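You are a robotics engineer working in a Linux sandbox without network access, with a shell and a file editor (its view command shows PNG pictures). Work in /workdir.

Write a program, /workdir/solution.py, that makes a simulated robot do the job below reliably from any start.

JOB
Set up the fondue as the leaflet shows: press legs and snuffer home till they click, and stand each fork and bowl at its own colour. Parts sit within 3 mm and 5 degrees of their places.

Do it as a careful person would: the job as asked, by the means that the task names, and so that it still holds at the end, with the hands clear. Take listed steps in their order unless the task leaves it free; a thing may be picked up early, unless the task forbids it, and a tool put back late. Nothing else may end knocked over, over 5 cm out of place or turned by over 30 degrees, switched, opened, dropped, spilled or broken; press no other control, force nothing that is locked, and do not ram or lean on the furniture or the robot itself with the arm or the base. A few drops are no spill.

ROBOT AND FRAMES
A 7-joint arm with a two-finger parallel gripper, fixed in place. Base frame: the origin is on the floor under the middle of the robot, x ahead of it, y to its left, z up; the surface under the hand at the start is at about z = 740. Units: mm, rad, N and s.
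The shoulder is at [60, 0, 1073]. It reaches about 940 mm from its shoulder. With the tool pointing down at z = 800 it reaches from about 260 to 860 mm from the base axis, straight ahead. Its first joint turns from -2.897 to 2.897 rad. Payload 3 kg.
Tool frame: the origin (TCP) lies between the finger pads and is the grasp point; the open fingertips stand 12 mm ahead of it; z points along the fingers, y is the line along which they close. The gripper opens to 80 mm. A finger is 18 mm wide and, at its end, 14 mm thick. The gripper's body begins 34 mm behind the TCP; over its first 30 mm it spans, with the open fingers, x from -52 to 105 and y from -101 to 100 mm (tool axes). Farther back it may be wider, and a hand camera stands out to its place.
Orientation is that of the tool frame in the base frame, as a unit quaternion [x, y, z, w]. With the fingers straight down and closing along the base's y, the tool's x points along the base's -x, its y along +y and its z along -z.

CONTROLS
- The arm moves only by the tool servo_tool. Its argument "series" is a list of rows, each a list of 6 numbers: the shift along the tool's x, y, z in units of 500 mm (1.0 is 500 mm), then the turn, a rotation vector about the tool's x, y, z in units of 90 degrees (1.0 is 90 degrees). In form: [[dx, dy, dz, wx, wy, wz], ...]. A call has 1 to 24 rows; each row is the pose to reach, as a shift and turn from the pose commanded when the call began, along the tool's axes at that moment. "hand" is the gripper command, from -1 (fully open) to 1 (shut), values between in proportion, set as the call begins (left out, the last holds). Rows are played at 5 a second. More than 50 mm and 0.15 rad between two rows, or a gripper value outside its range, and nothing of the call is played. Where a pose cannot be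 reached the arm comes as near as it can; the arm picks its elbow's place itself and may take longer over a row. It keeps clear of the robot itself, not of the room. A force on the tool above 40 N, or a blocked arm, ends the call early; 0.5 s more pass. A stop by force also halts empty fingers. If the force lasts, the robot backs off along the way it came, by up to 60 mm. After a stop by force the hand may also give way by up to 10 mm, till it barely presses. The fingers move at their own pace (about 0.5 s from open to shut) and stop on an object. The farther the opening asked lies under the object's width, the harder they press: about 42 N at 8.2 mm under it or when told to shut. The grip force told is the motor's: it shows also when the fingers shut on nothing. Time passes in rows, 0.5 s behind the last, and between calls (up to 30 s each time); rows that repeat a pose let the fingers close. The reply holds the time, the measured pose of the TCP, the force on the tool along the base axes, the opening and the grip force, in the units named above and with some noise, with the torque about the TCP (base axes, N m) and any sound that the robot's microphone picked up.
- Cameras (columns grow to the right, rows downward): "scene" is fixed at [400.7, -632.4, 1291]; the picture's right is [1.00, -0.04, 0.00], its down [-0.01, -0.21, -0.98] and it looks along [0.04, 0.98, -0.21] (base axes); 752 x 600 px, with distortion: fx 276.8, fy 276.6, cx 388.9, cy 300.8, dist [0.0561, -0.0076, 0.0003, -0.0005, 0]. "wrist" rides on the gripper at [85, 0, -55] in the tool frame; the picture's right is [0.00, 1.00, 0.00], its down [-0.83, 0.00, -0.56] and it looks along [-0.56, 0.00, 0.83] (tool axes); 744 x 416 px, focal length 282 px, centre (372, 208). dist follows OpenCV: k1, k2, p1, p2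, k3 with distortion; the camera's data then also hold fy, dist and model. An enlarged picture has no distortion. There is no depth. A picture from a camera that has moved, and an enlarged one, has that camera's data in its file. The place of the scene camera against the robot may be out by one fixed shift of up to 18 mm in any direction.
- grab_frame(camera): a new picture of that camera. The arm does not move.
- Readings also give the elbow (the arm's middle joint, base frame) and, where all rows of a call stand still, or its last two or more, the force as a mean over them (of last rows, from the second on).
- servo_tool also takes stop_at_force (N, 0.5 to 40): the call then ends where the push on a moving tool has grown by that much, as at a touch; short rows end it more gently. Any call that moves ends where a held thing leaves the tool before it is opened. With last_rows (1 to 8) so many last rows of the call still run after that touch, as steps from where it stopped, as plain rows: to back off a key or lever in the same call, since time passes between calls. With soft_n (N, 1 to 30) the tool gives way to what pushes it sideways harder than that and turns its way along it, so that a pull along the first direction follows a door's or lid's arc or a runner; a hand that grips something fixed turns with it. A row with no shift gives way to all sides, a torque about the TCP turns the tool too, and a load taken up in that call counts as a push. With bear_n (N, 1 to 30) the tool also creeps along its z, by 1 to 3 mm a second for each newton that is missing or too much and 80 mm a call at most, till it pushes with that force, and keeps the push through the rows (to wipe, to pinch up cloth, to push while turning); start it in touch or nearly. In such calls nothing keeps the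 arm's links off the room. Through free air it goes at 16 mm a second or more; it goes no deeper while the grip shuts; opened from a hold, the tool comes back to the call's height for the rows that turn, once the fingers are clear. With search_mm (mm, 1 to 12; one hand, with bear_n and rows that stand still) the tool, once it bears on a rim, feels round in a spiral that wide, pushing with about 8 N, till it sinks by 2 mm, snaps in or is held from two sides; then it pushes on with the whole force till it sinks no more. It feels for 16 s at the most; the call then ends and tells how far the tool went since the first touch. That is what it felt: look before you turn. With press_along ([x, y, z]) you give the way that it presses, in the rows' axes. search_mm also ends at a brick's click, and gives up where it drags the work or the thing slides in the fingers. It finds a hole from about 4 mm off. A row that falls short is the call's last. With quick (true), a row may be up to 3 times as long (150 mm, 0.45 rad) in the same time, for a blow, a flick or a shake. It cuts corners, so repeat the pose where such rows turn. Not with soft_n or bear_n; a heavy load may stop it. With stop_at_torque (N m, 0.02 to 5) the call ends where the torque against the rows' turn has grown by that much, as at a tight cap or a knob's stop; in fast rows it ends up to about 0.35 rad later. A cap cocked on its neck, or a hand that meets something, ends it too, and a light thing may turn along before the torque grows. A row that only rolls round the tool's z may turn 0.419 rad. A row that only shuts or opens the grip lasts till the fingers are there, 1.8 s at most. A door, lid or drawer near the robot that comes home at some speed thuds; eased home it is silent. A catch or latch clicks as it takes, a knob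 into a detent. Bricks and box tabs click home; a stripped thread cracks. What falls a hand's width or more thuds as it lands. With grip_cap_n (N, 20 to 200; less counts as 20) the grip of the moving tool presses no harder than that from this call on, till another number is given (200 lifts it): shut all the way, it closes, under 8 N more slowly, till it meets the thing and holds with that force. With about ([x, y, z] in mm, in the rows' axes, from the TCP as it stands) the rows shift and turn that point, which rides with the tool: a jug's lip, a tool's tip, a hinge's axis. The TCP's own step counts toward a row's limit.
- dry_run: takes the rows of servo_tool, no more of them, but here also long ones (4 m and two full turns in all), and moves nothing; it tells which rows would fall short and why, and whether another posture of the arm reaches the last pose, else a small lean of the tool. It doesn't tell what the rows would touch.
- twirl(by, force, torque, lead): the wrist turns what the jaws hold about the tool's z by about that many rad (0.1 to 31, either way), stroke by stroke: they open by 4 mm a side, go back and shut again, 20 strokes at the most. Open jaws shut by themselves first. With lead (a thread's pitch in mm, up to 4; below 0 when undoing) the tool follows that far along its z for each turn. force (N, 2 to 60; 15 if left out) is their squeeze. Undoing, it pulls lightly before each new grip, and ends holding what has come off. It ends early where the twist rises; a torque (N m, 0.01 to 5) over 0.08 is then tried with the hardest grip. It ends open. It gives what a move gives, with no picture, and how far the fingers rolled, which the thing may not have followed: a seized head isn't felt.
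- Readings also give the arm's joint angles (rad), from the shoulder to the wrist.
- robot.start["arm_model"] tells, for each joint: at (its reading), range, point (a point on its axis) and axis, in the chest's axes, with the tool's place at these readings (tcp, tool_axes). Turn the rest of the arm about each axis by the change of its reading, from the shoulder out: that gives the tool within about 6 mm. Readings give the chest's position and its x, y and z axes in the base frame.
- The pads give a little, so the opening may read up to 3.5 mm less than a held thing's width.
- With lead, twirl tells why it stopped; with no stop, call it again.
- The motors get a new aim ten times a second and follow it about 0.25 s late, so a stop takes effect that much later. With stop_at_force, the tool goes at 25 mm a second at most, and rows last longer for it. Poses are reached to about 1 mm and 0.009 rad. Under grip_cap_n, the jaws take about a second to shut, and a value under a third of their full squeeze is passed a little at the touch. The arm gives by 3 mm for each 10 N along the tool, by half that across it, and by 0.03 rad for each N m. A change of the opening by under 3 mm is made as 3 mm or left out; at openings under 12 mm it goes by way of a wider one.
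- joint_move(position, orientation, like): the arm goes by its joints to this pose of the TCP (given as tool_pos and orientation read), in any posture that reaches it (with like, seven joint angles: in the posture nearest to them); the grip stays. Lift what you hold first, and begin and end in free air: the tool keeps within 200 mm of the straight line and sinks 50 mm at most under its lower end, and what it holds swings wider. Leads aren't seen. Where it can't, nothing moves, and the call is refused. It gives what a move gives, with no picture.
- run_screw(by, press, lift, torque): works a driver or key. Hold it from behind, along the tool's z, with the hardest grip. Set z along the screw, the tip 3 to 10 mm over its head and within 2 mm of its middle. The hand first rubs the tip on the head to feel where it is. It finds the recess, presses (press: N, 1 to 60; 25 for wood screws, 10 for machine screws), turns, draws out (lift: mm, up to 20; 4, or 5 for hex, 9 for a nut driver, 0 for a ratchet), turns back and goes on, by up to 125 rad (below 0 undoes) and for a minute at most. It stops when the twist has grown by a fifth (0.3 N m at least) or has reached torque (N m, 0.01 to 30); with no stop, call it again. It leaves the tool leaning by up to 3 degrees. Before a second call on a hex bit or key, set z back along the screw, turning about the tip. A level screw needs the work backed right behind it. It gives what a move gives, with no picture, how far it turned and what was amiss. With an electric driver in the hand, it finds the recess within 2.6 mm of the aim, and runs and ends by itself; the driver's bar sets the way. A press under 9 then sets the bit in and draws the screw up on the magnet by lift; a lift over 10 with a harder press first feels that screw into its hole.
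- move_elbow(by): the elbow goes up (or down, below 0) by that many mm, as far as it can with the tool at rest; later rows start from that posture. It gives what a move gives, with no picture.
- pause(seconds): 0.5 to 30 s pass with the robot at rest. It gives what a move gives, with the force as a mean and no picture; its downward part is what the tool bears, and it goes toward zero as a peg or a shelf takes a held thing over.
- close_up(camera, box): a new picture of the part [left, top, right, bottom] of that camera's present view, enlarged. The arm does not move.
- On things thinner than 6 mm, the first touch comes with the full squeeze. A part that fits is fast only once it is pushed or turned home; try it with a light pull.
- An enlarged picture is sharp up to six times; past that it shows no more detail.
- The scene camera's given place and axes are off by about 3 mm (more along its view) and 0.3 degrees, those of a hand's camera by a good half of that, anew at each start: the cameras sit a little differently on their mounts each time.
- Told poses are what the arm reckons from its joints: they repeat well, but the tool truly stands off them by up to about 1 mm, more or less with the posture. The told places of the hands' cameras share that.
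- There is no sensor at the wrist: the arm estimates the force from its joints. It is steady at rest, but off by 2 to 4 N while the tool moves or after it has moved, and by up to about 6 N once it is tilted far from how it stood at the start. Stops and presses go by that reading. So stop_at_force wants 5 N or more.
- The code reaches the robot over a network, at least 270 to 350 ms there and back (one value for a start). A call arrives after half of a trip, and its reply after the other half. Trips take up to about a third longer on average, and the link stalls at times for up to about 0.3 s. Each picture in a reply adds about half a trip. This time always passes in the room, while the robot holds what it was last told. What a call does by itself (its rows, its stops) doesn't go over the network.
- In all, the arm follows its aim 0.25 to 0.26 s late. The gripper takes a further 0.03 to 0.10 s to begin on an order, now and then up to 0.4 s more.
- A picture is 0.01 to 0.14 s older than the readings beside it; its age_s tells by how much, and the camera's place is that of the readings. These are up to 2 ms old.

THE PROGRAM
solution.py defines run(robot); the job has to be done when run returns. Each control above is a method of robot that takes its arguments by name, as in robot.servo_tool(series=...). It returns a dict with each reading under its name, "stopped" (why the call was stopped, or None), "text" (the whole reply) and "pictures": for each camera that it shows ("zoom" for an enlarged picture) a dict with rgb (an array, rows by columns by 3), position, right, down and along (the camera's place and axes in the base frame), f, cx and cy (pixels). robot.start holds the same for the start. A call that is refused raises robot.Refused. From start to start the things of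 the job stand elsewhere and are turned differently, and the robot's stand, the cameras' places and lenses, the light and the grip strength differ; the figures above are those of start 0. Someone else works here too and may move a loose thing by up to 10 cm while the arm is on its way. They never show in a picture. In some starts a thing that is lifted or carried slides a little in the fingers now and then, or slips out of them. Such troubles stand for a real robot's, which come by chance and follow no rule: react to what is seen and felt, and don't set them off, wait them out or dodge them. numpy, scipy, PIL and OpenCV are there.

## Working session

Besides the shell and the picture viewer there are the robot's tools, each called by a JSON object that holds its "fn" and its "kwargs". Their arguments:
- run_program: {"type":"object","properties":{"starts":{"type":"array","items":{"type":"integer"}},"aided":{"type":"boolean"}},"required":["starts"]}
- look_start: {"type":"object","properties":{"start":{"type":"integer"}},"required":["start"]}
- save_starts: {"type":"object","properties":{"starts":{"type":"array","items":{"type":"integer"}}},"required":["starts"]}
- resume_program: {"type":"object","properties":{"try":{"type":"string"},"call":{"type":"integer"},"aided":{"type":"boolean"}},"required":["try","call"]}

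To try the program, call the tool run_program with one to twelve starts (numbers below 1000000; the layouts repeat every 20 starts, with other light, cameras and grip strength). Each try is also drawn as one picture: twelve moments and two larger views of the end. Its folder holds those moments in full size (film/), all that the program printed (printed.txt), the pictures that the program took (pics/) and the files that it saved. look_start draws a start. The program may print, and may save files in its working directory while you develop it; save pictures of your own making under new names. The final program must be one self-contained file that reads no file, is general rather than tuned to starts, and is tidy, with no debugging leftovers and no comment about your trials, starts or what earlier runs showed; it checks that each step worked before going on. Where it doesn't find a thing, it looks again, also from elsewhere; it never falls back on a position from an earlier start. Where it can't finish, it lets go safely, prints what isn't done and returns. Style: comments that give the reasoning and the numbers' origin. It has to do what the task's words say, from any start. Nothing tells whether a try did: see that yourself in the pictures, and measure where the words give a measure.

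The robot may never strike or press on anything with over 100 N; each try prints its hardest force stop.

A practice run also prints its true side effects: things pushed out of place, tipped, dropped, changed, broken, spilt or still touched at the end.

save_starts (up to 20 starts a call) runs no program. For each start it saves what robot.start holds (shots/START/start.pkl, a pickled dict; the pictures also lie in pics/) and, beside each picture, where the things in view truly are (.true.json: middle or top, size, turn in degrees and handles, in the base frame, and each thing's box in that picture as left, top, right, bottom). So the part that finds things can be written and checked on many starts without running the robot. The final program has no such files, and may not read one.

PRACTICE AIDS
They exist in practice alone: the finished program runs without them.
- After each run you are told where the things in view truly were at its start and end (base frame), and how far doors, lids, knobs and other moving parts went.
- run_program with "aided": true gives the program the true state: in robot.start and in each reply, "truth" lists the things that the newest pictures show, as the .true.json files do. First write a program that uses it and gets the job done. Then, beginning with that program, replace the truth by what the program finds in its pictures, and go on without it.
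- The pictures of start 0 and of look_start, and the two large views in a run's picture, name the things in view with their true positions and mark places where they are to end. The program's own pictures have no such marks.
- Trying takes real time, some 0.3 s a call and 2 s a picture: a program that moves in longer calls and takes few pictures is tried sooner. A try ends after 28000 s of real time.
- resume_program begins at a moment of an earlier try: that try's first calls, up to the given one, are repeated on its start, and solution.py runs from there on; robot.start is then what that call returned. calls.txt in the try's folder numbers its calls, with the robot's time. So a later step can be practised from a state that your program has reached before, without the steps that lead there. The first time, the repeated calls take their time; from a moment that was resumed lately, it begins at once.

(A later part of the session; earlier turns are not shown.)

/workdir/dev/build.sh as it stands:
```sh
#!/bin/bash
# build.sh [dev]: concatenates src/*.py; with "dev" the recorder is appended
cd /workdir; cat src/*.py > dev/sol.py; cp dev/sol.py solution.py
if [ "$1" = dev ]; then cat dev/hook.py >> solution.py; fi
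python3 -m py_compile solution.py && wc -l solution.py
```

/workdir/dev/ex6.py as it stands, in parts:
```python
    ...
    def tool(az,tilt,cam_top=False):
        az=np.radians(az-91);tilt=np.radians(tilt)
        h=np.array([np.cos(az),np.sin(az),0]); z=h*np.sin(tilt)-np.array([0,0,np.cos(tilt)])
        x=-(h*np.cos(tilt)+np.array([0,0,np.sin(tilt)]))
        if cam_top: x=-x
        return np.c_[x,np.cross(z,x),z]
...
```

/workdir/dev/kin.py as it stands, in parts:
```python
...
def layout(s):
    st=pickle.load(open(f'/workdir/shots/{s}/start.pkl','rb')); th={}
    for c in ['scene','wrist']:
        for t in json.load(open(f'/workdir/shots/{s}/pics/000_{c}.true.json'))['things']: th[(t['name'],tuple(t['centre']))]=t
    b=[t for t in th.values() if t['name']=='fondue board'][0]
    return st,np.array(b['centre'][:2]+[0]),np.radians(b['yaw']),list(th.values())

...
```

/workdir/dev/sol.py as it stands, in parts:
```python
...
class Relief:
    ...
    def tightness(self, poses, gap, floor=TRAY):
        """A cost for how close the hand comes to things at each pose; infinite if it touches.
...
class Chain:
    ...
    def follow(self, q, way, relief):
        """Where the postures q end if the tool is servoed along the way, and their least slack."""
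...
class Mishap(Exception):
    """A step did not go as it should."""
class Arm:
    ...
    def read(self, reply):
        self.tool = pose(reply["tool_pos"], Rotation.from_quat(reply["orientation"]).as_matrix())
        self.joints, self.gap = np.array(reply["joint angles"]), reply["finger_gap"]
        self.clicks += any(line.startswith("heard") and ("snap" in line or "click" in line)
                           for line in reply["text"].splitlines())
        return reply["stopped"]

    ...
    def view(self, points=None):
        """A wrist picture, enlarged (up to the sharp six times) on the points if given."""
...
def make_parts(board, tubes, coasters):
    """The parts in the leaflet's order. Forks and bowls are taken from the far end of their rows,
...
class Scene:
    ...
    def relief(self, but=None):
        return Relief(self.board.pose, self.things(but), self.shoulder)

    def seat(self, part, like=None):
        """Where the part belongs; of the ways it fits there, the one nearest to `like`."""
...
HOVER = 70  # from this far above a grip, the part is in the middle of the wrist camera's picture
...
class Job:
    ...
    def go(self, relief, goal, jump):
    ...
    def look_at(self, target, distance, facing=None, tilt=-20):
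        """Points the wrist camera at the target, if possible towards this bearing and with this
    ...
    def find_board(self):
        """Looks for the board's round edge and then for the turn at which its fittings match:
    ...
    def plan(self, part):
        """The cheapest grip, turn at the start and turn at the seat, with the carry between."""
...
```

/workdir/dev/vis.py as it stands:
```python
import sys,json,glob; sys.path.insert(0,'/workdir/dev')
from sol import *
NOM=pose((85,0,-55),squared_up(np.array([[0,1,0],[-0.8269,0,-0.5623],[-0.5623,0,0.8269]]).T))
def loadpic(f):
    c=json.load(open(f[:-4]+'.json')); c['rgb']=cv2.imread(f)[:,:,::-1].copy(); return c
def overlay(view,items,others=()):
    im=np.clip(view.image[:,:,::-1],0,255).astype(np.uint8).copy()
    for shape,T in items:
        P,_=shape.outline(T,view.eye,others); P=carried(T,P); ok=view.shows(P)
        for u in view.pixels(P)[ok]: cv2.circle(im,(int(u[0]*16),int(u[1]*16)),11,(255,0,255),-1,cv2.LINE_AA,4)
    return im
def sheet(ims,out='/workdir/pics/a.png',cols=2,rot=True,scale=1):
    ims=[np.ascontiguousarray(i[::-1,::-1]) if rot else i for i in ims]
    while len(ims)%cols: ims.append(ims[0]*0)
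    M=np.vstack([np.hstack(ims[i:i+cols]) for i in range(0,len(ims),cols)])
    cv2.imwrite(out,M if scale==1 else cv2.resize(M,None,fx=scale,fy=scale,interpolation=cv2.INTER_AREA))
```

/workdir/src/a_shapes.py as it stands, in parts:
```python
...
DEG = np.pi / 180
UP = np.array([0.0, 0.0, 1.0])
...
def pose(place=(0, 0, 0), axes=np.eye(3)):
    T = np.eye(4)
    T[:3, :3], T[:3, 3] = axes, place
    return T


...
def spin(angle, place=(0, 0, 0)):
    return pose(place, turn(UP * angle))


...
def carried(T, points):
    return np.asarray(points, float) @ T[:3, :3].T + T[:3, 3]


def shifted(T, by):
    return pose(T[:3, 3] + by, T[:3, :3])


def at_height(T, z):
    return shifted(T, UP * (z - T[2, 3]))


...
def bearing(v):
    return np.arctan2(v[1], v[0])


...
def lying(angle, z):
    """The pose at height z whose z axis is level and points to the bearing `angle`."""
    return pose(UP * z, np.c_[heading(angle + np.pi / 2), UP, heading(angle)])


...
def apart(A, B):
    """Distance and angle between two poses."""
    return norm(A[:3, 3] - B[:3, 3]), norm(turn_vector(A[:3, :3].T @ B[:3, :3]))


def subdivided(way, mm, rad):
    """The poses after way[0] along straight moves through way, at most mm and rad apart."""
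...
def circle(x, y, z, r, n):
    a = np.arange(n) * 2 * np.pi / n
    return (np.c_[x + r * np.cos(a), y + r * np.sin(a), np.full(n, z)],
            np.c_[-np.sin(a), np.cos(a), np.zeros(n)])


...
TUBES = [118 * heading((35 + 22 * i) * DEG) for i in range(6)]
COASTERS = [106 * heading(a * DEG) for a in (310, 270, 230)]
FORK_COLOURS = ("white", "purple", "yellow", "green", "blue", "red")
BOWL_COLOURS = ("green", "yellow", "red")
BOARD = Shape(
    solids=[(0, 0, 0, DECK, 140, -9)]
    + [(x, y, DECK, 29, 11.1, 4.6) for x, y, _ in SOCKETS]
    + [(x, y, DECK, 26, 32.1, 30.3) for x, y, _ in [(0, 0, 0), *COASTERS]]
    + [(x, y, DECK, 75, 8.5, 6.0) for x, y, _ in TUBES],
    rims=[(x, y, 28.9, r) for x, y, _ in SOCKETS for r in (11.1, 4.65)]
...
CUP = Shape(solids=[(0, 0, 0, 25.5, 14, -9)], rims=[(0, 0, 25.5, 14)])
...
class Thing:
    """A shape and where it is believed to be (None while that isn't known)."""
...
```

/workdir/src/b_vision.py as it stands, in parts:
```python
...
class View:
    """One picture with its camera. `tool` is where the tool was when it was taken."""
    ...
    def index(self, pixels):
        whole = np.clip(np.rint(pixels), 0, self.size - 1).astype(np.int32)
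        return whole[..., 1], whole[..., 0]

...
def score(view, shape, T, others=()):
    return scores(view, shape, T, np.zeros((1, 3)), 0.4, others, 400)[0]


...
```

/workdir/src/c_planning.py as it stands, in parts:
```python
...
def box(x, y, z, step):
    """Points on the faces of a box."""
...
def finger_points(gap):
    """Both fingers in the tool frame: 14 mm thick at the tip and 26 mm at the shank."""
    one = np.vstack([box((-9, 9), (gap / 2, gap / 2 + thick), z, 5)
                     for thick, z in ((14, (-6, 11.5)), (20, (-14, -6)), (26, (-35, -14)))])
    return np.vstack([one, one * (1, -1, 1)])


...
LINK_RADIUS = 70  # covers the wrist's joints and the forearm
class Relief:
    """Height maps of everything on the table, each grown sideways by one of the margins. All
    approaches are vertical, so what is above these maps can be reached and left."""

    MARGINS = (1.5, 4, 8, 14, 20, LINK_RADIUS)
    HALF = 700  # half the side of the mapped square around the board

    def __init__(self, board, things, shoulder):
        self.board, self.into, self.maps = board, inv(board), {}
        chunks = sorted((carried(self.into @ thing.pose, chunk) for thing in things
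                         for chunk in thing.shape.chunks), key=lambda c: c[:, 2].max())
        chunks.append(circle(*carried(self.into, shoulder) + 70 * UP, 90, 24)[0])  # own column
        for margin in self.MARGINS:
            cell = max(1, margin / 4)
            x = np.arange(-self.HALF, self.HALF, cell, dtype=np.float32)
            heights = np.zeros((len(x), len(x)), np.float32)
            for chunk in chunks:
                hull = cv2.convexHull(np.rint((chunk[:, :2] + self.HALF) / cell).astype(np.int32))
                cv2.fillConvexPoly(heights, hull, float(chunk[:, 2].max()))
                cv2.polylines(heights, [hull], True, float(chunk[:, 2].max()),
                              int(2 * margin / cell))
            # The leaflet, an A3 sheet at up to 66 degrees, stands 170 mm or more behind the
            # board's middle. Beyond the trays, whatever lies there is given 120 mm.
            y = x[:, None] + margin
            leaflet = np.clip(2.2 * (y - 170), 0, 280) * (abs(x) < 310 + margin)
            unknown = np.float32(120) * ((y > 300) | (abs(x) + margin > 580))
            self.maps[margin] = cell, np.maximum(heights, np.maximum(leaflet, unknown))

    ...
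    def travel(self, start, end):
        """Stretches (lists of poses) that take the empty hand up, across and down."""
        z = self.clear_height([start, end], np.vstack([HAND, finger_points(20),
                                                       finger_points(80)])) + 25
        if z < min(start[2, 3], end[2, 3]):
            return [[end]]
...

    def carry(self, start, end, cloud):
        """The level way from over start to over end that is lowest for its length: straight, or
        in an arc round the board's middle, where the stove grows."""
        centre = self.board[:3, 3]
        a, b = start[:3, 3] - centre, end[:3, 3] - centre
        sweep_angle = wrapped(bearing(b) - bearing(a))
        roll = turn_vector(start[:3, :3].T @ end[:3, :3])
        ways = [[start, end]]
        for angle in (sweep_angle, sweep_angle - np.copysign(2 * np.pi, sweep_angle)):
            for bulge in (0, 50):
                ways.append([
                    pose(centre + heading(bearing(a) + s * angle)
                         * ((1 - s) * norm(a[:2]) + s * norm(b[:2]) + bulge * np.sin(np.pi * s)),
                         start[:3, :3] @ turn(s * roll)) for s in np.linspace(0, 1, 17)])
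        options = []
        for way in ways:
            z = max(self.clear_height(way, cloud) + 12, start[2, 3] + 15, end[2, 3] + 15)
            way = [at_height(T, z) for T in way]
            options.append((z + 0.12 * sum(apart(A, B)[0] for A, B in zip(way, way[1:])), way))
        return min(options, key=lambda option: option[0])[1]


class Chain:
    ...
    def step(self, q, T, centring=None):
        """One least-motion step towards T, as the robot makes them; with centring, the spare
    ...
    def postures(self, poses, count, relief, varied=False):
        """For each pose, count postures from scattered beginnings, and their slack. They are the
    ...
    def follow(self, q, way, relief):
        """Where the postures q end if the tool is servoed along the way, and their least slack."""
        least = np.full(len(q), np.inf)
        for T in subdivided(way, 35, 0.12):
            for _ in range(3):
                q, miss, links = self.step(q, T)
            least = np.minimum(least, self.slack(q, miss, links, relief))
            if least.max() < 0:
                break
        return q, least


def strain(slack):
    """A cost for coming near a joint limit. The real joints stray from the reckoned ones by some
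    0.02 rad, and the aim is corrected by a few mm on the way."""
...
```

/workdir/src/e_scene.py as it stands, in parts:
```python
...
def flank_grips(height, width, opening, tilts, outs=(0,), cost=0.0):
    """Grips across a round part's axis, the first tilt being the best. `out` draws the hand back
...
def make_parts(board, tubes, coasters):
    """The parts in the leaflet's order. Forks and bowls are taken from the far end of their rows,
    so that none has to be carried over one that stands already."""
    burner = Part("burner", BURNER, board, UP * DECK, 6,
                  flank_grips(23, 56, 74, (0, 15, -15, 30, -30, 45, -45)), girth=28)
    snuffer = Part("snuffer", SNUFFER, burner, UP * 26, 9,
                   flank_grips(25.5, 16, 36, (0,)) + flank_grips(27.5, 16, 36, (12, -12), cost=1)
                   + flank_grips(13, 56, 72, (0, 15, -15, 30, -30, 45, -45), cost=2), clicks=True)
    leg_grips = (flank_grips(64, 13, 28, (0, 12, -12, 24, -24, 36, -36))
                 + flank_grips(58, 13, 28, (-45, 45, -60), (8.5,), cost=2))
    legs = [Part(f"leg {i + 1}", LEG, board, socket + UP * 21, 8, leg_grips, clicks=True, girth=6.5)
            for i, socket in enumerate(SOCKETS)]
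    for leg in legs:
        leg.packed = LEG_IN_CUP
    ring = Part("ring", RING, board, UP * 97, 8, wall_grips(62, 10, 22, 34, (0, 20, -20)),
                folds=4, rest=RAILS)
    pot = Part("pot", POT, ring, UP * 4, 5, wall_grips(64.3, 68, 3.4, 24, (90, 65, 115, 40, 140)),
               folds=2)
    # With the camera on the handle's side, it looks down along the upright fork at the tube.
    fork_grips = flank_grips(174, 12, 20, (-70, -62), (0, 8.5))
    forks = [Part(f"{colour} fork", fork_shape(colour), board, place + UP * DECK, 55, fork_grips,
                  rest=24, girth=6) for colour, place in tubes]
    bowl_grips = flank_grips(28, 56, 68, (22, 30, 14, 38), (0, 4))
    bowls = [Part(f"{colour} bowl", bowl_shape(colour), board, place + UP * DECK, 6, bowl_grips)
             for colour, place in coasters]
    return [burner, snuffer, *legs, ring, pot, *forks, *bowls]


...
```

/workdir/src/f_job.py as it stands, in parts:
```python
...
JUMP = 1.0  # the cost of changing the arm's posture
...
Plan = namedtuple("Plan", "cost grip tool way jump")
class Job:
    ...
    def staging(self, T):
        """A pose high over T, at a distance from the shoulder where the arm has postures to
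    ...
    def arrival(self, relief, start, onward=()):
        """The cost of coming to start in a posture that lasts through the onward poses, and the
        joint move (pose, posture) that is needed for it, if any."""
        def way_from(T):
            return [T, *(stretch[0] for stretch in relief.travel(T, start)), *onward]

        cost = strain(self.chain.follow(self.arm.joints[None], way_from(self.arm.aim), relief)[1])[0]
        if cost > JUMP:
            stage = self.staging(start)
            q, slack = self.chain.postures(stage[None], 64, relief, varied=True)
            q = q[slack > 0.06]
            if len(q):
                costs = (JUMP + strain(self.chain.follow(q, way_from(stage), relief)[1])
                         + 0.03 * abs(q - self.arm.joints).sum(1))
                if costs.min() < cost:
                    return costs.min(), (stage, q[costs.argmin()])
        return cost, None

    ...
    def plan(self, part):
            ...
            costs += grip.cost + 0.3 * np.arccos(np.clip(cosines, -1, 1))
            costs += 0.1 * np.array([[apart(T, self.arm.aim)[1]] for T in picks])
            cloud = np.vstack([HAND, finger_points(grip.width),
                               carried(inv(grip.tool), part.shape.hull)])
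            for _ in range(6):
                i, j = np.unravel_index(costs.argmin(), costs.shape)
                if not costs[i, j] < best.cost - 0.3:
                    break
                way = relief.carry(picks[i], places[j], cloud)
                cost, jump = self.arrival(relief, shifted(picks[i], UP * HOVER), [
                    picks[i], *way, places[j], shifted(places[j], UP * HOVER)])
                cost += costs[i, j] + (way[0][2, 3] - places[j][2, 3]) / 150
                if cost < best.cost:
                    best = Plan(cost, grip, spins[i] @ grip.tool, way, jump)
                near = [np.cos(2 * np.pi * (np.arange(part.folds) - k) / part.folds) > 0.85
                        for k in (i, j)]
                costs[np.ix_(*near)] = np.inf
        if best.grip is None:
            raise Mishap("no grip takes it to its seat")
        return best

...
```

```bash
cd /workdir/dev && cat > p1.py <<'E'
from vis import *
from kin import layout
import time,types
for s in range(20):
    st,b,yaw,th=layout(s)
    class R: start=st
    j=Job(R()); j.arm.view=lambda: View(st['pictures']['wrist'],j.arm.told_mount,j.arm.mount,80)
    def no(*a): raise Mishap('needs another look')
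    j.arm.jump=no; t=time.time()
    try:
        j.find_board(); B=j.board.pose; print(s,(B[:3,3]-b).round(1),round((bearing(B[:3,0])-yaw)/DEG,1),'%.2f'%score(j.arm.view(),BOARD,B),'%.1fs'%(time.time()-t))
    except Mishap as m: print(s,m)
E
python3 p1.py
cat > p2.py <<'E'
from vis import *
from kin import layout
import time,sys
def setup(s):
    st,b,yaw,th=layout(s)
    class R: start=st
    j=Job(R()); B=j.board.pose=spin(yaw,b+[0,0,740]); iB=inv(B)
    j.scene.parts=P=make_parts(j.board,list(zip(FORK_COLOURS,TUBES)),list(zip(BOWL_COLOURS,COASTERS)))
    g=lambda n:[carried(iB,t['centre']) for t in th if t['name'].endswith(n)]
    at=lambda p,z:B@pose((p[0],p[1],z))
    P[0].pose=at(g('burner')[0],4);P[1].pose=at(g('snuffer')[0],4);P[6].pose=at(g('ring')[0],12);P[7].pose=at(g('pot')[0],4)
    l=g('burner')[0]
    for p,T in zip(P[2:6],sorted([at(l+(x,y,0),4) for x in(-22,22) for y in(175,235)],key=lambda T:norm(T[:2,3]))): p.pose=T; j.scene.fittings.append(Thing('cup',CUP,T))
    for p,c in zip(P[8:14],sorted({tuple(x.round()) for x in g('fork')},reverse=True)): p.pose=B@shifted(lying(-90*DEG,24),(c[0],c[1]+105,0))
    for p,c in zip(P[14:],sorted({tuple(x.round()) for x in g('bowl')},key=lambda c:-c[1])): p.pose=at(c,4)
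    a=j.arm; a.least=9; a.jumps=0
    def move(way,pace=0,**k):
        q,sl=j.chain.follow(a.joints[None],[a.aim,*way],j.scene.relief() if 0 else a.rel); a.joints=q[0]; a.aim=a.tool=way[-1]; a.least=min(a.least,sl[0])
    def jump(T,q): a.joints=q; a.aim=a.tool=T; a.jumps+=1
    a.move=move; a.jump=jump
    return j
def tl(T): return '%4.0f/%3.0f'%(bearing(-T[:3,0] if abs(T[2,0])<.8 else T[:3,2]*-T[2,0])/DEG,np.degrees(np.arcsin(-T[2,0])))
if __name__=='__main__':
  for s in map(int,sys.argv[1:]):
    j=setup(s); a=j.arm; iB=inv(j.board.pose); print('== layout',s,j.board.pose[:2,3])
    a.rel=j.scene.relief()
    for tgt in ((0,0,30),(-310,-20,30),(310,-20,30)): j.look_at(carried(j.board.pose,tgt),330)
    for p in j.scene.parts:
        t=time.time()
        try: pl=j.plan(p)
        except Mishap as m: print(p.name,m); p.pose=j.scene.seat(p); continue
        t=time.time()-t; a.rel=j.scene.relief(p); a.least=9; a.jumps=0
        pick=p.pose@pl.tool; j.go(j.scene.relief(),shifted(pick,UP*HOVER),pl.jump)
        end=pl.way[-1]; p.pose=at_height(end@inv(pl.tool),j.scene.seat(p)[2,3]); place=p.pose@pl.tool
        a.move([pick,*pl.way,place,shifted(place,UP*HOVER)])
        print('%-12s %.1fs cost %.1f grip %.1f pick %s place %s z %.0f n %d slack %.2f jumps %d tight %s %s'%(p.name,t,pl.cost,pl.grip.cost,tl(iB@pick),tl(iB@place),end[2,3],len(pl.way),a.least,a.jumps,a.rel.tightness(pick[None],pl.grip.opening),a.rel.tightness(place[None],pl.grip.width+8)))
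E
OMP_NUM_THREADS=1 python3 p2.py 13 8
```

```text
0 [ 1.000e-01 -3.000e-01  7.393e+02] 0.3 0.85 1.0s
1 [7.000e-01 1.100e+00 7.391e+02] 0.0 0.81 1.0s
2 [-4.0e-01  1.4e+00  7.4e+02] 0.2 0.86 1.0s
3 [2.000e-01 2.100e+00 7.372e+02] 0.0 0.78 1.0s
4 [ -0.8  -0.8 741.8] -0.2 0.87 0.9s
5 [  2.2  -1.  742.4] 0.2 0.70 1.0s
6 [ 6.000e-01 -1.700e+00  7.378e+02] 0.1 0.76 0.9s
7 needs another look
8 [-6.00e-01  3.00e-01  7.39e+02] -0.2 0.63 1.0s
9 [ 1.500e+00 -3.000e-01  7.395e+02] -0.0 0.81 0.9s
10 [ 2.400e+00 -7.000e-01  7.396e+02] -0.6 0.87 0.9s
11 [ -1.2   0.8 741. ] 0.0 0.82 0.9s
12 [ -4.5   1.  741.8] -0.1 0.86 1.0s
13 [  1.7   2.2 742.1] 0.6 0.82 0.9s
14 [  1.7  -1.8 739.7] 1.1 0.80 0.9s
15 [  1.   -1.5 740.4] -0.2 0.82 1.0s
16 [-1.000e-01  5.000e-01  7.373e+02] -0.0 0.79 1.0s
17 [-1.000e-01 -3.200e+00  7.376e+02] -0.6 0.74 1.0s
18 [ -3.   -1.3 737.4] -0.1 0.87 0.9s
19 [-5.000e-01 -1.800e+00  7.377e+02] -0.2 0.80 0.9s
== layout 13 [453.  50.]
burner       1.3s cost 0.9 grip 0.8 pick   90/-15 place   90/-15 z 805 n 2 slack 0.36 jumps 0 tight [0.] [0.]
snuffer      0.5s cost 1.2 grip 0.0 pick   90/ -0 place   90/ -0 z 856 n 2 slack 0.27 jumps 0 tight [0.] [0.]
leg 1        0.8s cost 1.0 grip 0.0 pick  142/ -0 place  142/ -0 z 895 n 2 slack 0.30 jumps 0 tight [0.] [0.]
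leg 2        0.5s cost 0.5 grip 0.0 pick  142/ -0 place  142/ -0 z 895 n 2 slack 0.42 jumps 0 tight [0.] [0.]
leg 3        2.4s cost 1.6 grip 0.6 pick  172/-12 place  120/-12 z 895 n 2 slack 0.33 jumps 0 tight [0.] [0.]
leg 4        3.5s cost 1.6 grip 1.2 pick   52/-24 place   52/-24 z 846 n 17 slack 0.33 jumps 0 tight [0.] [0.]
ring         0.8s cost 1.5 grip 0.0 pick   90/ -0 place  180/ -0 z 868 n 2 slack 0.27 jumps 0 tight [0.] [0.]
pot          1.1s cost 1.5 grip 1.2 pick  130/ -0 place  130/ -0 z 926 n 2 slack 0.44 jumps 0 tight [0.] [0.]
white fork no grip takes it to its seat
purple fork no grip takes it to its seat
yellow fork no grip takes it to its seat
green fork no grip takes it to its seat
blue fork no grip takes it to its seat
red fork     0.3s cost 1.4 grip 0.0 pick   93/ 20 place  180/-70 z 1001 n 2 slack 0.32 jumps 0 tight [0.] [0.]
green bowl no grip takes it to its seat
yellow bowl no grip takes it to its seat
red bowl     1.5s cost 6.0 grip 0.9 pick   22/ 30 place   22/ 30 z 810 n 2 slack 0.27 jumps 1 tight [0.] [2.]
== layout 8 [502. 361.]
burner       0.2s cost 0.2 grip 0.0 pick   82/ -0 place   82/ -0 z 805 n 2 slack 0.86 jumps 0 tight [0.] [0.]
snuffer      0.2s cost 0.3 grip 0.0 pick   90/ -0 place   90/ -0 z 856 n 2 slack 0.82 jumps 0 tight [0.] [0.]
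leg 1        0.4s cost 0.6 grip 0.0 pick  142/ -0 place  142/ -0 z 895 n 2 slack 0.76 jumps 0 tight [0.] [0.]
leg 2        0.5s cost 0.5 grip 0.0 pick  142/ -0 place  142/ -0 z 895 n 2 slack 0.65 jumps 0 tight [0.] [0.]
leg 3        0.5s cost 0.7 grip 0.0 pick  180/ -0 place  180/ -0 z 846 n 17 slack 0.30 jumps 0 tight [0.] [0.]
leg 4        0.3s cost 0.8 grip 0.6 pick  120/ 12 place  120/ 12 z 846 n 17 slack 0.38 jumps 0 tight [0.] [0.]
ring         0.1s cost 0.2 grip 0.0 pick   90/ -0 place   90/ -0 z 867 n 2 slack 0.66 jumps 0 tight [0.] [0.]
pot          0.1s cost 0.3 grip 0.0 pick   -0/ -0 place   -0/ -0 z 926 n 2 slack 0.62 jumps 0 tight [0.] [0.]
white fork no grip takes it to its seat
purple fork no grip takes it to its seat
yellow fork no grip takes it to its seat
green fork no grip takes it to its seat
blue fork no grip takes it to its seat
red fork     0.3s cost 1.2 grip 0.0 pick   93/ 20 place  180/-70 z 1001 n 2 slack 0.62 jumps 0 tight [0.] [0.]
green bowl   1.5s cost 10.2 grip 0.5 pick   52/ 22 place  120/ 22 z 820 n 17 slack 0.08 jumps 1 tight [0.] [5.]
yellow bowl  1.1s cost 6.9 grip 0.9 pick   52/ 30 place   60/ 30 z 820 n 17 slack 0.11 jumps 1 tight [0.] [2.]
red bowl     1.1s cost 3.8 grip 0.9 pick   38/ 30 place   38/ 30 z 810 n 2 slack 0.28 jumps 0 tight [0.] [2.]
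```

```bash
cd /workdir && python3 - <<'E'
p='src/c_planning.py'; s=open(p).read()
s=s.replace('''    one = np.vstack([box((-9, 9), (gap / 2, gap / 2 + thick), z, 5)
                     for thick, z in ((14, (-6, 11.5)), (20, (-14, -6)), (26, (-35, -14)))])
''','''    one = box((-9, 9), (0, 14), (-35, 11.5), 3.6)
    one[:, 1] = gap / 2 + one[:, 1] * np.interp(one[:, 2], (-22, -6), (26 / 14, 1))
''')
open(p,'w').write(s)
p='src/e_scene.py'; s=open(p).read()
s=s.replace("flank_grips(174, 12, 20, (-70, -62), (0, 8.5))","flank_grips(174, 12, 17.5, (-70, -62), (2, 8.5))")
open(p,'w').write(s)
p='src/f_job.py'; s=open(p).read()
s=s.replace('''            stage = self.staging(start)
            q, slack = self.chain.postures(stage[None], 64, relief, varied=True)
            q = q[slack > 0.06]
            if len(q):
                costs = (JUMP + strain(self.chain.follow(q, way_from(stage), relief)[1])
                         + 0.03 * abs(q - self.arm.joints).sum(1))
                if costs.min() < cost:
                    return costs.min(), (stage, q[costs.argmin()])
''','''            # Postures that suit the way's end are followed backwards to its beginning.
            way = way_from(self.staging(start))
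            q, slack = self.chain.postures(way[-1][None], 64, relief, varied=True)
            q, least = self.chain.follow(q, way[::-1], relief)
            costs = JUMP + strain(np.minimum(slack, least)) + 0.03 * abs(q - self.arm.joints).sum(1)
            if costs.min() < cost:
                return costs.min(), (way[0], q[costs.argmin()])
''')
open(p,'w').write(s)
E
dev/build.sh dev; cd dev; cat > p3.py <<'E'
from p2 import *
np.set_printoptions(precision=2,suppress=True,linewidth=200)
j=setup(int(sys.argv[1])); iB=inv(j.board.pose)
for p in j.scene.parts[:14]: p.pose=j.scene.seat(p)
for p in j.scene.parts[14:]:
    rel=j.scene.relief(p); print(p.name)
    spins=np.array([spin(2*np.pi*i/48) for i in range(48)])
    for g in p.grips:
        P=j.scene.seat(p)@spins@g.tool; t=rel.tightness(P,64); ok=np.isfinite(t)
        if not ok.any(): continue
        q,sl=j.chain.postures(P[ok],60,rel); sl=sl.reshape(-1,60); q=q.reshape(-1,60,7)
        print(' ',g.tool[0,3],' '.join('%s t%.0f s%.2f|'%(tl(iB@T),a,b) for T,a,b in zip(P[ok],t[ok],sl.max(1))), q[sl.max(1).argmax(),sl[sl.max(1).argmax()].argmax()])
    p.pose=j.scene.seat(p)
E
OMP_NUM_THREADS=1 python3 p3.py 13 & OMP_NUM_THREADS=1 python3 p2.py 13 8 | grep -E "==|fork|bowl" > /tmp/o.txt; wait; cat /tmp/o.txt
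```

```text
1411 solution.py
green bowl
  -4.0  120/ 22 t5 s0.29|  128/ 22 t5 s0.31|  135/ 22 t5 s0.35| [-1.41  0.55  0.79  2.69 -2.32 -0.    0.84]
  0.0   98/ 30 t5 s0.18|  105/ 30 t5 s0.21|  112/ 30 t5 s0.24|  120/ 30 t2 s0.25|  128/ 30 t2 s0.32|  135/ 30 t2 s0.33|  142/ 30 t5 s0.37|  150/ 30 t5 s0.39|  158/ 30 t5 s0.29| [-1.35  0.64  0.65  2.62 -2.26 -0.18  0.45]
  -4.0   98/ 30 t5 s0.18|  105/ 30 t2 s0.20|  112/ 30 t2 s0.23|  120/ 30 t2 s0.24|  128/ 30 t2 s0.31|  135/ 30 t2 s0.32|  142/ 30 t2 s0.36|  150/ 30 t2 s0.38|  158/ 30 t2 s0.28|  165/ 30 t5 s0.23| [-1.35  0.64  0.66  2.6  -2.36 -0.19  0.56]
  0.0   98/ 38 t5 s0.09|  105/ 38 t1 s0.15|  112/ 38 t1 s0.19|  120/ 38 t0 s0.23|  128/ 38 t0 s0.28|  135/ 38 t0 s0.33|  142/ 38 t0 s0.39|  150/ 38 t1 s0.36|  158/ 38 t2 s0.25| [-1.66  0.87  0.78  2.65 -2.35 -0.07  0.43]
  -4.0   98/ 38 t2 s0.08|  105/ 38 t1 s0.14|  112/ 38 t0 s0.18|  120/ 38 t0 s0.23|  128/ 38 t0 s0.28|  135/ 38 t0 s0.33|  142/ 38 t0 s0.37|  150/ 38 t0 s0.35|  158/ 38 t1 s0.24|  165/ 38 t2 s0.24| [ 1.46 -0.86 -2.37  2.66 -2.3  -0.08  0.36]
yellow bowl
  0.0   60/ 30 t5 s0.28|   68/ 30 t5 s0.23|   75/ 30 t5 s0.20| [ 1.86  0.76 -0.93  2.75  2.58  0.12 -0.97]
  -4.0   52/ 30 t5 s0.32|   60/ 30 t2 s0.27|   68/ 30 t2 s0.22|   75/ 30 t2 s0.19| [ 1.79  0.72 -0.86  2.72  2.52  0.02 -0.8 ]
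  0.0   60/ 38 t2 s0.26|   68/ 38 t2 s0.20| [ 2.08  1.   -0.88  2.78  2.53  0.16 -0.61]
  -4.0   52/ 38 t5 s0.31|   60/ 38 t1 s0.26|   68/ 38 t1 s0.20|   75/ 38 t2 s0.15| [-1.18 -0.91  2.31  2.73  2.47  0.03 -0.51]
red bowl
  0.0   22/ 30 t5 s0.27|   30/ 30 t5 s0.27| [-1.   -0.95  2.09  2.77  1.15  0.42  1.06]
  -4.0   15/ 30 t5 s0.35|   22/ 30 t2 s0.30|   30/ 30 t2 s0.28|   37/ 30 t2 s0.27| [-0.94  1.02  1.33  2.66 -1.59  1.49 -3.29]
  0.0   22/ 38 t2 s0.33|   30/ 38 t2 s0.28| [-0.84  0.99  1.3   2.67 -1.64  1.59 -3.32]
  -4.0   15/ 38 t2 s0.42|   22/ 38 t1 s0.32|   30/ 38 t1 s0.30|   37/ 38 t2 s0.28| [-0.81  1.03  1.3   2.62 -1.57  1.64 -3.23]
== layout 13 [453.  50.]
white fork no grip takes it to its seat
purple fork no grip takes it to its seat
yellow fork no grip takes it to its seat
green fork no grip takes it to its seat
blue fork no grip takes it to its seat
red fork     0.4s cost 1.7 grip 0.2 pick   95/ 19 place  180/-70 z 1001 n 2 slack 0.32 jumps 0 tight [0.] [0.]
green bowl no grip takes it to its seat
yellow bowl  1.6s cost 8.7 grip 0.9 pick  120/ 30 place   60/ 30 z 820 n 17 slack -1.00 jumps 1 tight [2.] [2.]
red bowl     1.5s cost 6.4 grip 0.9 pick   22/ 30 place   22/ 30 z 810 n 2 slack 0.18 jumps 1 tight [0.] [2.]
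== layout 8 [502. 361.]
white fork   2.5s cost 8.1 grip 0.2 pick   90/ 20 place   15/-70 z 1012 n 17 slack -1.00 jumps 1 tight [5.] [0.]
purple fork no grip takes it to its seat
yellow fork no grip takes it to its seat
green fork no grip takes it to its seat
blue fork    1.1s cost 7.6 grip 0.2 pick   90/ 20 place  158/-70 z 1001 n 2 slack 0.34 jumps 1 tight [5.] [0.]
red fork     0.3s cost 1.5 grip 0.2 pick   95/ 19 place  180/-70 z 1001 n 2 slack 0.47 jumps 0 tight [0.] [0.]
green bowl   1.2s cost 6.6 grip 0.4 pick   52/ 30 place  120/ 30 z 820 n 17 slack 0.09 jumps 1 tight [0.] [2.]
yellow bowl  1.2s cost 6.9 grip 0.9 pick   52/ 30 place   60/ 30 z 820 n 17 slack 0.11 jumps 1 tight [0.] [2.]
red bowl     1.0s cost 3.9 grip 0.9 pick   38/ 30 place   38/ 30 z 810 n 2 slack 0.27 jumps 0 tight [0.] [2.]
```

```bash
cd /workdir && python3 - <<'E'
p='src/c_planning.py'; s=open(p).read()
s=s.replace("MARGINS = (1.5, 4, 8, 14, 20, LINK_RADIUS)","MARGINS = (0.6, 4, 8, 14, 20, LINK_RADIUS)")
s=s.replace('''                hull = cv2.convexHull(np.rint((chunk[:, :2] + self.HALF) / cell).astype(np.int32))
                cv2.fillConvexPoly(heights, hull, float(chunk[:, 2].max()))
                cv2.polylines(heights, [hull], True, float(chunk[:, 2].max()),
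                              int(2 * margin / cell))
''','''                grown = (chunk[:, None, :2] + circle(0, 0, 0, margin, 12)[0][:, :2]).reshape(-1, 2)
                hull = cv2.convexHull(np.rint((grown + self.HALF) / cell).astype(np.int32))
                cv2.fillConvexPoly(heights, hull, float(chunk[:, 2].max()))
''').replace("cell = max(1, margin / 4)","cell = max(0.7, margin / 5)")
open(p,'w').write(s)
E
dev/build.sh dev; cd dev; cat > p4.py <<'E'
from p2 import *
np.set_printoptions(precision=2,suppress=True,linewidth=200)
j=setup(int(sys.argv[1])); iB=inv(j.board.pose); k=int(sys.argv[2])
for p in j.scene.parts[:k]: p.pose=j.scene.seat(p)
p=j.scene.parts[k]; t=time.time(); rel=j.scene.relief(p); print('relief',time.time()-t)
g=j.arrival
def arr(rel,start,onward=()):
    r=g(rel,start,onward); print('  try',tl(iB@start),tl(iB@onward[-1]),len(onward),'z',onward[1][2,3].round(),r[0]); return r
j.arrival=arr
pl=j.plan(p); pick=p.pose@pl.tool; place=at_height(pl.way[-1],j.scene.seat(p)[2,3]+28)
T,q=pl.jump; q=q[None]
for W in [x[0] for x in rel.travel(T,shifted(pick,UP*70))]+[pick,*pl.way,place]:
    q,sl=j.chain.follow(q,[T,W],rel); T=W; print((iB@W)[:3,3].round(),tl(iB@W),q[0],sl)
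E
OMP_NUM_THREADS=1 python3 p4.py 8 14; OMP_NUM_THREADS=1 python3 p4.py 13 14
```

```text
1410 solution.py
relief 0.16002178192138672
  try   52/ 30  128/ 30 20 z 820.0 inf
  try   15/ 30  128/ 30 20 z 820.0 inf
  try   52/ 22  128/ 22 20 z 820.0 2.367372989755163
  try   15/ 22  128/ 22 20 z 820.0 2.511427238662668
  try   52/ 30   98/ 30 20 z 820.0 inf
  try   52/ 30  135/ 30 20 z 820.0 3.1263325141093894
  try   15/ 30   98/ 30 20 z 820.0 inf
  try   15/ 30  135/ 30 20 z 820.0 inf
[-213.   82.  102.]   52/ 30 [ 0.08  1.24  1.27  1.86 -1.85  1.32  1.88] [0.2]
[-213.   82.   32.]   52/ 30 [ 0.13  1.32  1.17  1.81 -1.95  1.26  1.92] [0.15]
[-213.   82.   80.]   52/ 30 [ 0.09  1.26  1.24  1.85 -1.88  1.3   1.89] [0.17]
[-217.   44.   80.]   58/ 30 [ 0.02  1.22  1.25  2.   -1.91  1.26  1.89] [0.18]
[-214.    8.   80.]   63/ 30 [-0.07  1.19  1.26  2.14 -1.95  1.22  1.88] [0.19]
[-205.  -26.   80.]   68/ 30 [-0.16  1.15  1.27  2.27 -1.99  1.17  1.86] [0.21]
[-190.  -58.   80.]   73/ 30 [-0.27  1.12  1.28  2.39 -2.03  1.11  1.81] [0.26]
[-172.  -85.   80.]   78/ 30 [-0.38  1.08  1.29  2.49 -2.08  1.03  1.75] [0.33]
[-149. -107.   80.]   83/ 30 [-0.5   1.05  1.28  2.57 -2.13  0.94  1.67] [0.41]
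[-125. -125.   80.]   89/ 30 [-0.62  1.02  1.27  2.62 -2.18  0.84  1.56] [0.41]
[ -98. -138.   80.]   94/ 30 [-0.73  0.99  1.25  2.65 -2.21  0.72  1.43] [0.38]
[ -71. -146.   80.]   99/ 30 [-0.82  0.96  1.22  2.65 -2.22  0.59  1.29] [0.38]
[ -44. -148.   80.]  104/ 30 [-0.87  0.92  1.17  2.63 -2.2   0.46  1.13] [0.41]
[ -18. -146.   80.]  109/ 30 [-0.87  0.87  1.11  2.58 -2.13  0.32  0.95] [0.45]
[   6. -140.   80.]  114/ 30 [-0.83  0.8   1.02  2.53 -2.01  0.18  0.74] [0.51]
[  27. -129.   80.]  120/ 30 [-0.7   0.7   0.86  2.49 -1.75  0.01  0.44] [0.54]
[  45. -116.   80.]  125/ 30 [-0.78  0.75  0.93  2.53 -1.31  0.06 -0.13] [-1.]
[  60. -101.   80.]  130/ 30 [-0.87  0.89  1.02  2.48 -1.18  0.22 -0.38] [0.56]
[ 71. -84.  80.]  135/ 30 [-0.9   0.99  1.08  2.41 -1.1   0.35 -0.56] [0.63]
[ 71. -84.  48.]  135/ 30 [-0.82  1.02  0.98  2.37 -1.17  0.29 -0.54] [0.67]
relief 0.11792135238647461
  try   52/ 30  135/ 30 20 z 820.0 inf
  try   15/ 30  135/ 30 20 z 820.0 inf
  try  -22/ 30  135/ 30 20 z 820.0 inf
  try   52/ 30   98/ 30 20 z 820.0 inf
  try   15/ 30   98/ 30 20 z 820.0 inf
  try  -22/ 30   98/ 30 20 z 820.0 inf
  try   52/ 22  135/ 22 20 z 820.0 inf
  try   15/ 22  135/ 22 20 z 820.0 inf
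  try  -38/ 22  135/ 22 20 z 820.0 inf
  try   52/ 30  142/ 30 20 z 820.0 inf
  try   15/ 30  142/ 30 20 z 820.0 inf
  try   52/ 30  105/ 30 20 z 820.0 inf
  try   15/ 30  105/ 30 20 z 820.0 inf
  try  -22/ 30  142/ 30 20 z 820.0 inf
  try  -22/ 30  105/ 30 20 z 820.0 infTraceback (most recent call last):
  File "/workdir/dev/p4.py", line 10, in <module>
    pl=j.plan(p); pick=p.pose@pl.tool; place=at_height(pl.way[-1],j.scene.seat(p)[2,3]+28)
  File "/workdir/dev/sol.py", line 1205, in plan
    raise Mishap("no grip takes it to its seat")
sol.Mishap: no grip takes it to its seat
```

```bash
cd /workdir && python3 - <<'E'
p='src/c_planning.py'; s=open(p).read()
s=s.replace('''    def carry(self, start, end, cloud):
        """The level way from over start to over end that is lowest for its length: straight, or
        in an arc round the board's middle, where the stove grows."""''','''    def carries(self, start, end, cloud):
        """Level ways from over start to over end, each as low as it can be: straight, or in an
        arc round the board's middle, where the stove grows. With their costs, the least first."""''')
s=s.replace('''            options.append((z + 0.12 * sum(apart(A, B)[0] for A, B in zip(way, way[1:])), way))
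        return min(options, key=lambda option: option[0])[1]
''','''            length = sum(apart(A, B)[0] for A, B in zip(way, way[1:]))
            options.append(((z - end[2, 3]) / 80 + length / 700, way))
        return sorted(options, key=lambda option: option[0])
''')
s=s.replace('''        for T in subdivided(way, 35, 0.12):
            for _ in range(3):
                q, miss, links = self.step(q, T)
            least = np.minimum(least, self.slack(q, miss, links, relief))
''','''        for T in subdivided(way, 25, 0.1):
            before = q
            for _ in range(3):
                q, miss, links = self.step(q, T)
            # A joint that races is near a singularity, where the real arm may go another way.
            least = np.minimum.reduce([least, self.slack(q, miss, links, relief),
                                       0.6 - abs(q - before).max(1)])
''')
open(p,'w').write(s)
p='src/f_job.py'; s=open(p).read()
old=s[s.index("                way = relief.carry("):s.index("                near = [")]
new='''                for effort, way in relief.carries(picks[i], places[j], cloud)[:4]:
                    if costs[i, j] + effort < best.cost - 0.3:
                        cost, jump = self.arrival(relief, shifted(picks[i], UP * HOVER), [
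                            picks[i], *way, places[j]])
                        if cost + costs[i, j] + effort < best.cost:
                            best = Plan(cost + costs[i, j] + effort, grip, spins[i] @ grip.tool,
                                        way, jump)
'''
s=s.replace(old,new)
open(p,'w').write(s)
p='src/e_scene.py'; s=open(p).read()
s=s.replace("flank_grips(28, 56, 68, (22, 30, 14, 38), (0, 4))","flank_grips(29, 56, 68, (30, 24, 36, -50), (4,))")
open(p,'w').write(s)
E
dev/build.sh dev; cd dev; export OMP_NUM_THREADS=1; python3 p2.py 13 9 0 > /tmp/o1.txt & python3 p2.py 8 18 10 > /tmp/o2.txt; wait; cat /tmp/o1.txt /tmp/o2.txt | grep -E "==|fork|bowl"
```

```text
1415 solution.py
== layout 13 [453.  50.]
white fork   2.0s cost 9.6 grip 0.2 pick   90/ 20 place   38/-70 z 1066 n 2 slack 0.23 jumps 1 tight [5.] [0.]
purple fork  0.5s cost 8.1 grip 0.2 pick   90/ 20 place  158/-70 z 1005 n 2 slack 0.29 jumps 0 tight [5.] [0.]
yellow fork  0.6s cost 8.4 grip 1.1 pick   93/ 20 place  172/-70 z 1001 n 2 slack 0.33 jumps 0 tight [5.] [0.]
green fork   0.7s cost 7.9 grip 0.2 pick   90/ 20 place  172/-70 z 1001 n 2 slack 0.31 jumps 0 tight [5.] [0.]
blue fork    0.9s cost 7.9 grip 0.2 pick   90/ 20 place  158/-70 z 1001 n 2 slack 0.30 jumps 0 tight [5.] [0.]
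red fork     3.2s cost 3.6 grip 0.2 pick   95/ 19 place -172/-70 z 1001 n 2 slack 0.37 jumps 1 tight [0.] [0.]
green bowl no grip takes it to its seat
yellow bowl  2.9s cost 8.4 grip 0.5 pick  120/ 30 place   68/ 30 z 821 n 17 slack -1.00 jumps 1 tight [2.] [0.6]
red bowl     1.7s cost 5.7 grip 0.5 pick   30/ 30 place   30/ 30 z 811 n 2 slack 0.14 jumps 1 tight [0.] [0.6]
== layout 9 [510.  50.]
white fork   3.2s cost 9.4 grip 0.2 pick   90/ 20 place   37/-70 z 1068 n 2 slack 0.25 jumps 1 tight [5.] [0.]
purple fork  0.6s cost 8.4 grip 0.7 pick   90/ 28 place  150/-62 z 1005 n 2 slack 0.29 jumps 0 tight [5.] [0.]
yellow fork  0.5s cost 8.3 grip 0.2 pick   90/ 20 place  172/-70 z 1001 n 2 slack 0.27 jumps 0 tight [5.] [0.]
green fork   0.9s cost 7.9 grip 0.7 pick   90/ 28 place  165/-62 z 1001 n 2 slack 0.42 jumps 0 tight [5.] [0.]
blue fork    2.1s cost 8.6 grip 0.2 pick   90/ 20 place  158/-70 z 1001 n 2 slack 0.50 jumps 1 tight [5.] [0.]
red fork     0.8s cost 2.4 grip 0.2 pick   95/ 19 place -172/-70 z 1001 n 2 slack 0.50 jumps 0 tight [0.] [0.]
green bowl   2.4s cost 6.7 grip 0.5 pick   45/ 30 place  142/ 30 z 957 n 2 slack 0.13 jumps 0 tight [0.] [0.6]
yellow bowl  1.6s cost 6.1 grip 0.5 pick  120/ 30 place   68/ 30 z 821 n 17 slack 0.13 jumps 1 tight [2.] [0.6]
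red bowl     1.8s cost 3.7 grip 0.5 pick   30/ 30 place   30/ 30 z 811 n 2 slack 0.02 jumps 1 tight [0.] [0.6]
== layout 0 [382. 315.]
white fork   3.0s cost 9.2 grip 0.2 pick   90/ 20 place   37/-70 z 1057 n 2 slack 0.37 jumps 1 tight [5.] [0.]
purple fork  0.4s cost 7.4 grip 0.2 pick   90/ 20 place  158/-70 z 1001 n 2 slack 0.42 jumps 0 tight [5.] [0.]
yellow fork  0.4s cost 7.5 grip 0.2 pick   90/ 20 place  172/-70 z 1001 n 2 slack 0.41 jumps 0 tight [5.] [0.]
green fork   0.6s cost 7.7 grip 0.2 pick   90/ 20 place  172/-70 z 1001 n 2 slack 0.33 jumps 0 tight [5.] [0.]
blue fork    0.7s cost 7.7 grip 0.2 pick   90/ 20 place  158/-70 z 1001 n 2 slack 0.32 jumps 0 tight [5.] [0.]
red fork     0.7s cost 2.4 grip 0.2 pick   95/ 19 place -172/-70 z 1001 n 2 slack 0.49 jumps 0 tight [0.] [0.]
green bowl   1.9s cost 6.9 grip 0.5 pick   52/ 30 place  142/ 30 z 1011 n 2 slack 0.17 jumps 0 tight [0.] [0.6]
yellow bowl  2.9s cost 10.5 grip 0.5 pick  120/ 30 place   68/ 30 z 821 n 17 slack 0.18 jumps 1 tight [5.] [0.6]
red bowl     1.6s cost 4.8 grip 0.5 pick   38/ 30 place   30/ 30 z 811 n 2 slack 0.06 jumps 1 tight [0.] [0.6]
== layout 8 [502. 361.]
white fork   2.0s cost 8.4 grip 0.2 pick   90/ 20 place  142/-70 z 1086 n 2 slack 0.40 jumps 0 tight [5.] [0.]
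purple fork  0.9s cost 8.6 grip 0.2 pick   90/ 20 place  158/-70 z 1001 n 2 slack 0.44 jumps 1 tight [5.] [0.]
yellow fork  0.5s cost 7.5 grip 0.2 pick   90/ 20 place  172/-70 z 1001 n 2 slack 0.43 jumps 0 tight [5.] [0.]
green fork   0.6s cost 7.5 grip 0.2 pick   90/ 20 place  172/-70 z 1001 n 2 slack 0.45 jumps 0 tight [5.] [0.]
blue fork    0.6s cost 7.4 grip 0.2 pick   90/ 20 place  158/-70 z 1001 n 2 slack 0.44 jumps 0 tight [5.] [0.]
red fork     0.8s cost 2.4 grip 0.2 pick   95/ 19 place -172/-70 z 1001 n 2 slack 0.45 jumps 0 tight [0.] [0.]
green bowl   1.4s cost 5.5 grip 0.5 pick   52/ 30 place  105/ 30 z 1011 n 2 slack 0.29 jumps 0 tight [0.] [0.6]
yellow bowl  2.1s cost 6.9 grip 0.5 pick   52/ 30 place   68/ 30 z 957 n 2 slack -1.00 jumps 1 tight [0.] [0.6]
red bowl     1.2s cost 2.5 grip 0.5 pick   30/ 30 place   30/ 30 z 811 n 2 slack 0.26 jumps 0 tight [0.] [0.6]
== layout 18 [396. 396.]
white fork   1.1s cost 8.0 grip 0.2 pick   90/ 20 place   38/-70 z 1055 n 2 slack 0.38 jumps 0 tight [5.] [0.]
purple fork  0.5s cost 7.4 grip 0.2 pick   90/ 20 place  158/-70 z 1001 n 2 slack 0.42 jumps 0 tight [5.] [0.]
yellow fork  0.4s cost 7.5 grip 0.2 pick   90/ 20 place  172/-70 z 1001 n 2 slack 0.43 jumps 0 tight [5.] [0.]
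green fork   0.6s cost 7.5 grip 0.2 pick   90/ 20 place  172/-70 z 1001 n 2 slack 0.44 jumps 0 tight [5.] [0.]
blue fork    0.6s cost 7.4 grip 0.2 pick   90/ 20 place  158/-70 z 1001 n 2 slack 0.44 jumps 0 tight [5.] [0.]
red fork     0.8s cost 2.4 grip 0.2 pick   95/ 19 place -172/-70 z 1001 n 2 slack 0.47 jumps 0 tight [0.] [0.]
green bowl   1.9s cost 6.3 grip 0.5 pick   52/ 30 place  142/ 30 z 1011 n 2 slack 0.35 jumps 1 tight [0.] [0.6]
yellow bowl  2.1s cost 5.5 grip 0.5 pick  120/ 30 place   68/ 30 z 821 n 17 slack 0.14 jumps 1 tight [2.] [0.6]
red bowl     1.8s cost 3.0 grip 0.5 pick   30/ 30 place   30/ 30 z 811 n 2 slack 0.04 jumps 1 tight [0.] [0.6]
== layout 10 [387. 532.]
white fork   1.0s cost 8.0 grip 0.2 pick   90/ 20 place   -8/-70 z 1002 n 17 slack 0.34 jumps 0 tight [5.] [0.]
purple fork  0.5s cost 7.5 grip 0.2 pick   90/ 20 place  172/-70 z 1001 n 2 slack 0.47 jumps 0 tight [5.] [0.]
yellow fork  0.5s cost 7.5 grip 0.2 pick   90/ 20 place  180/-70 z 1001 n 2 slack 0.45 jumps 0 tight [5.] [0.]
green fork   0.7s cost 7.9 grip 0.7 pick   90/ 28 place -172/-62 z 1001 n 2 slack 0.45 jumps 0 tight [5.] [0.]
blue fork    0.9s cost 7.6 grip 0.2 pick   90/ 20 place -135/-70 z 1001 n 2 slack 0.47 jumps 0 tight [5.] [0.]
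red fork     0.9s cost 2.6 grip 0.2 pick   95/ 19 place -135/-70 z 1001 n 2 slack 0.50 jumps 0 tight [0.] [0.]
green bowl   1.2s cost 5.8 grip 0.5 pick   52/ 30 place  142/ 30 z 1011 n 2 slack 0.28 jumps 0 tight [0.] [0.6]
yellow bowl  1.1s cost 3.4 grip 0.5 pick   52/ 30 place   68/ 30 z 821 n 17 slack 0.39 jumps 1 tight [0.] [0.6]
red bowl     0.4s cost 1.6 grip 0.5 pick   30/ 30 place   30/ 30 z 811 n 2 slack 0.36 jumps 0 tight [0.] [0.6]
```

```bash
cd /workdir && python3 - <<'E'
p='src/f_job.py'; s=open(p).read()
old=s[s.index("            q, least = self.chain.follow(q, way[::-1], relief)"):s.index("        return cost, None")]
new='''            q, least = self.chain.follow(q, way[::-1], relief)
            q = q[np.minimum(slack, least) > 0.06]
            if len(q):
                costs = (JUMP + strain(self.chain.follow(q, way, relief)[1])
                         + 0.03 * abs(q - self.arm.joints).sum(1))
                if costs.min() < cost:
                    return costs.min(), (way[0], q[costs.argmin()])
'''
s=s.replace(old,new)
open(p,'w').write(s)
E
dev/build.sh dev
```

```text
1418 solution.py
```

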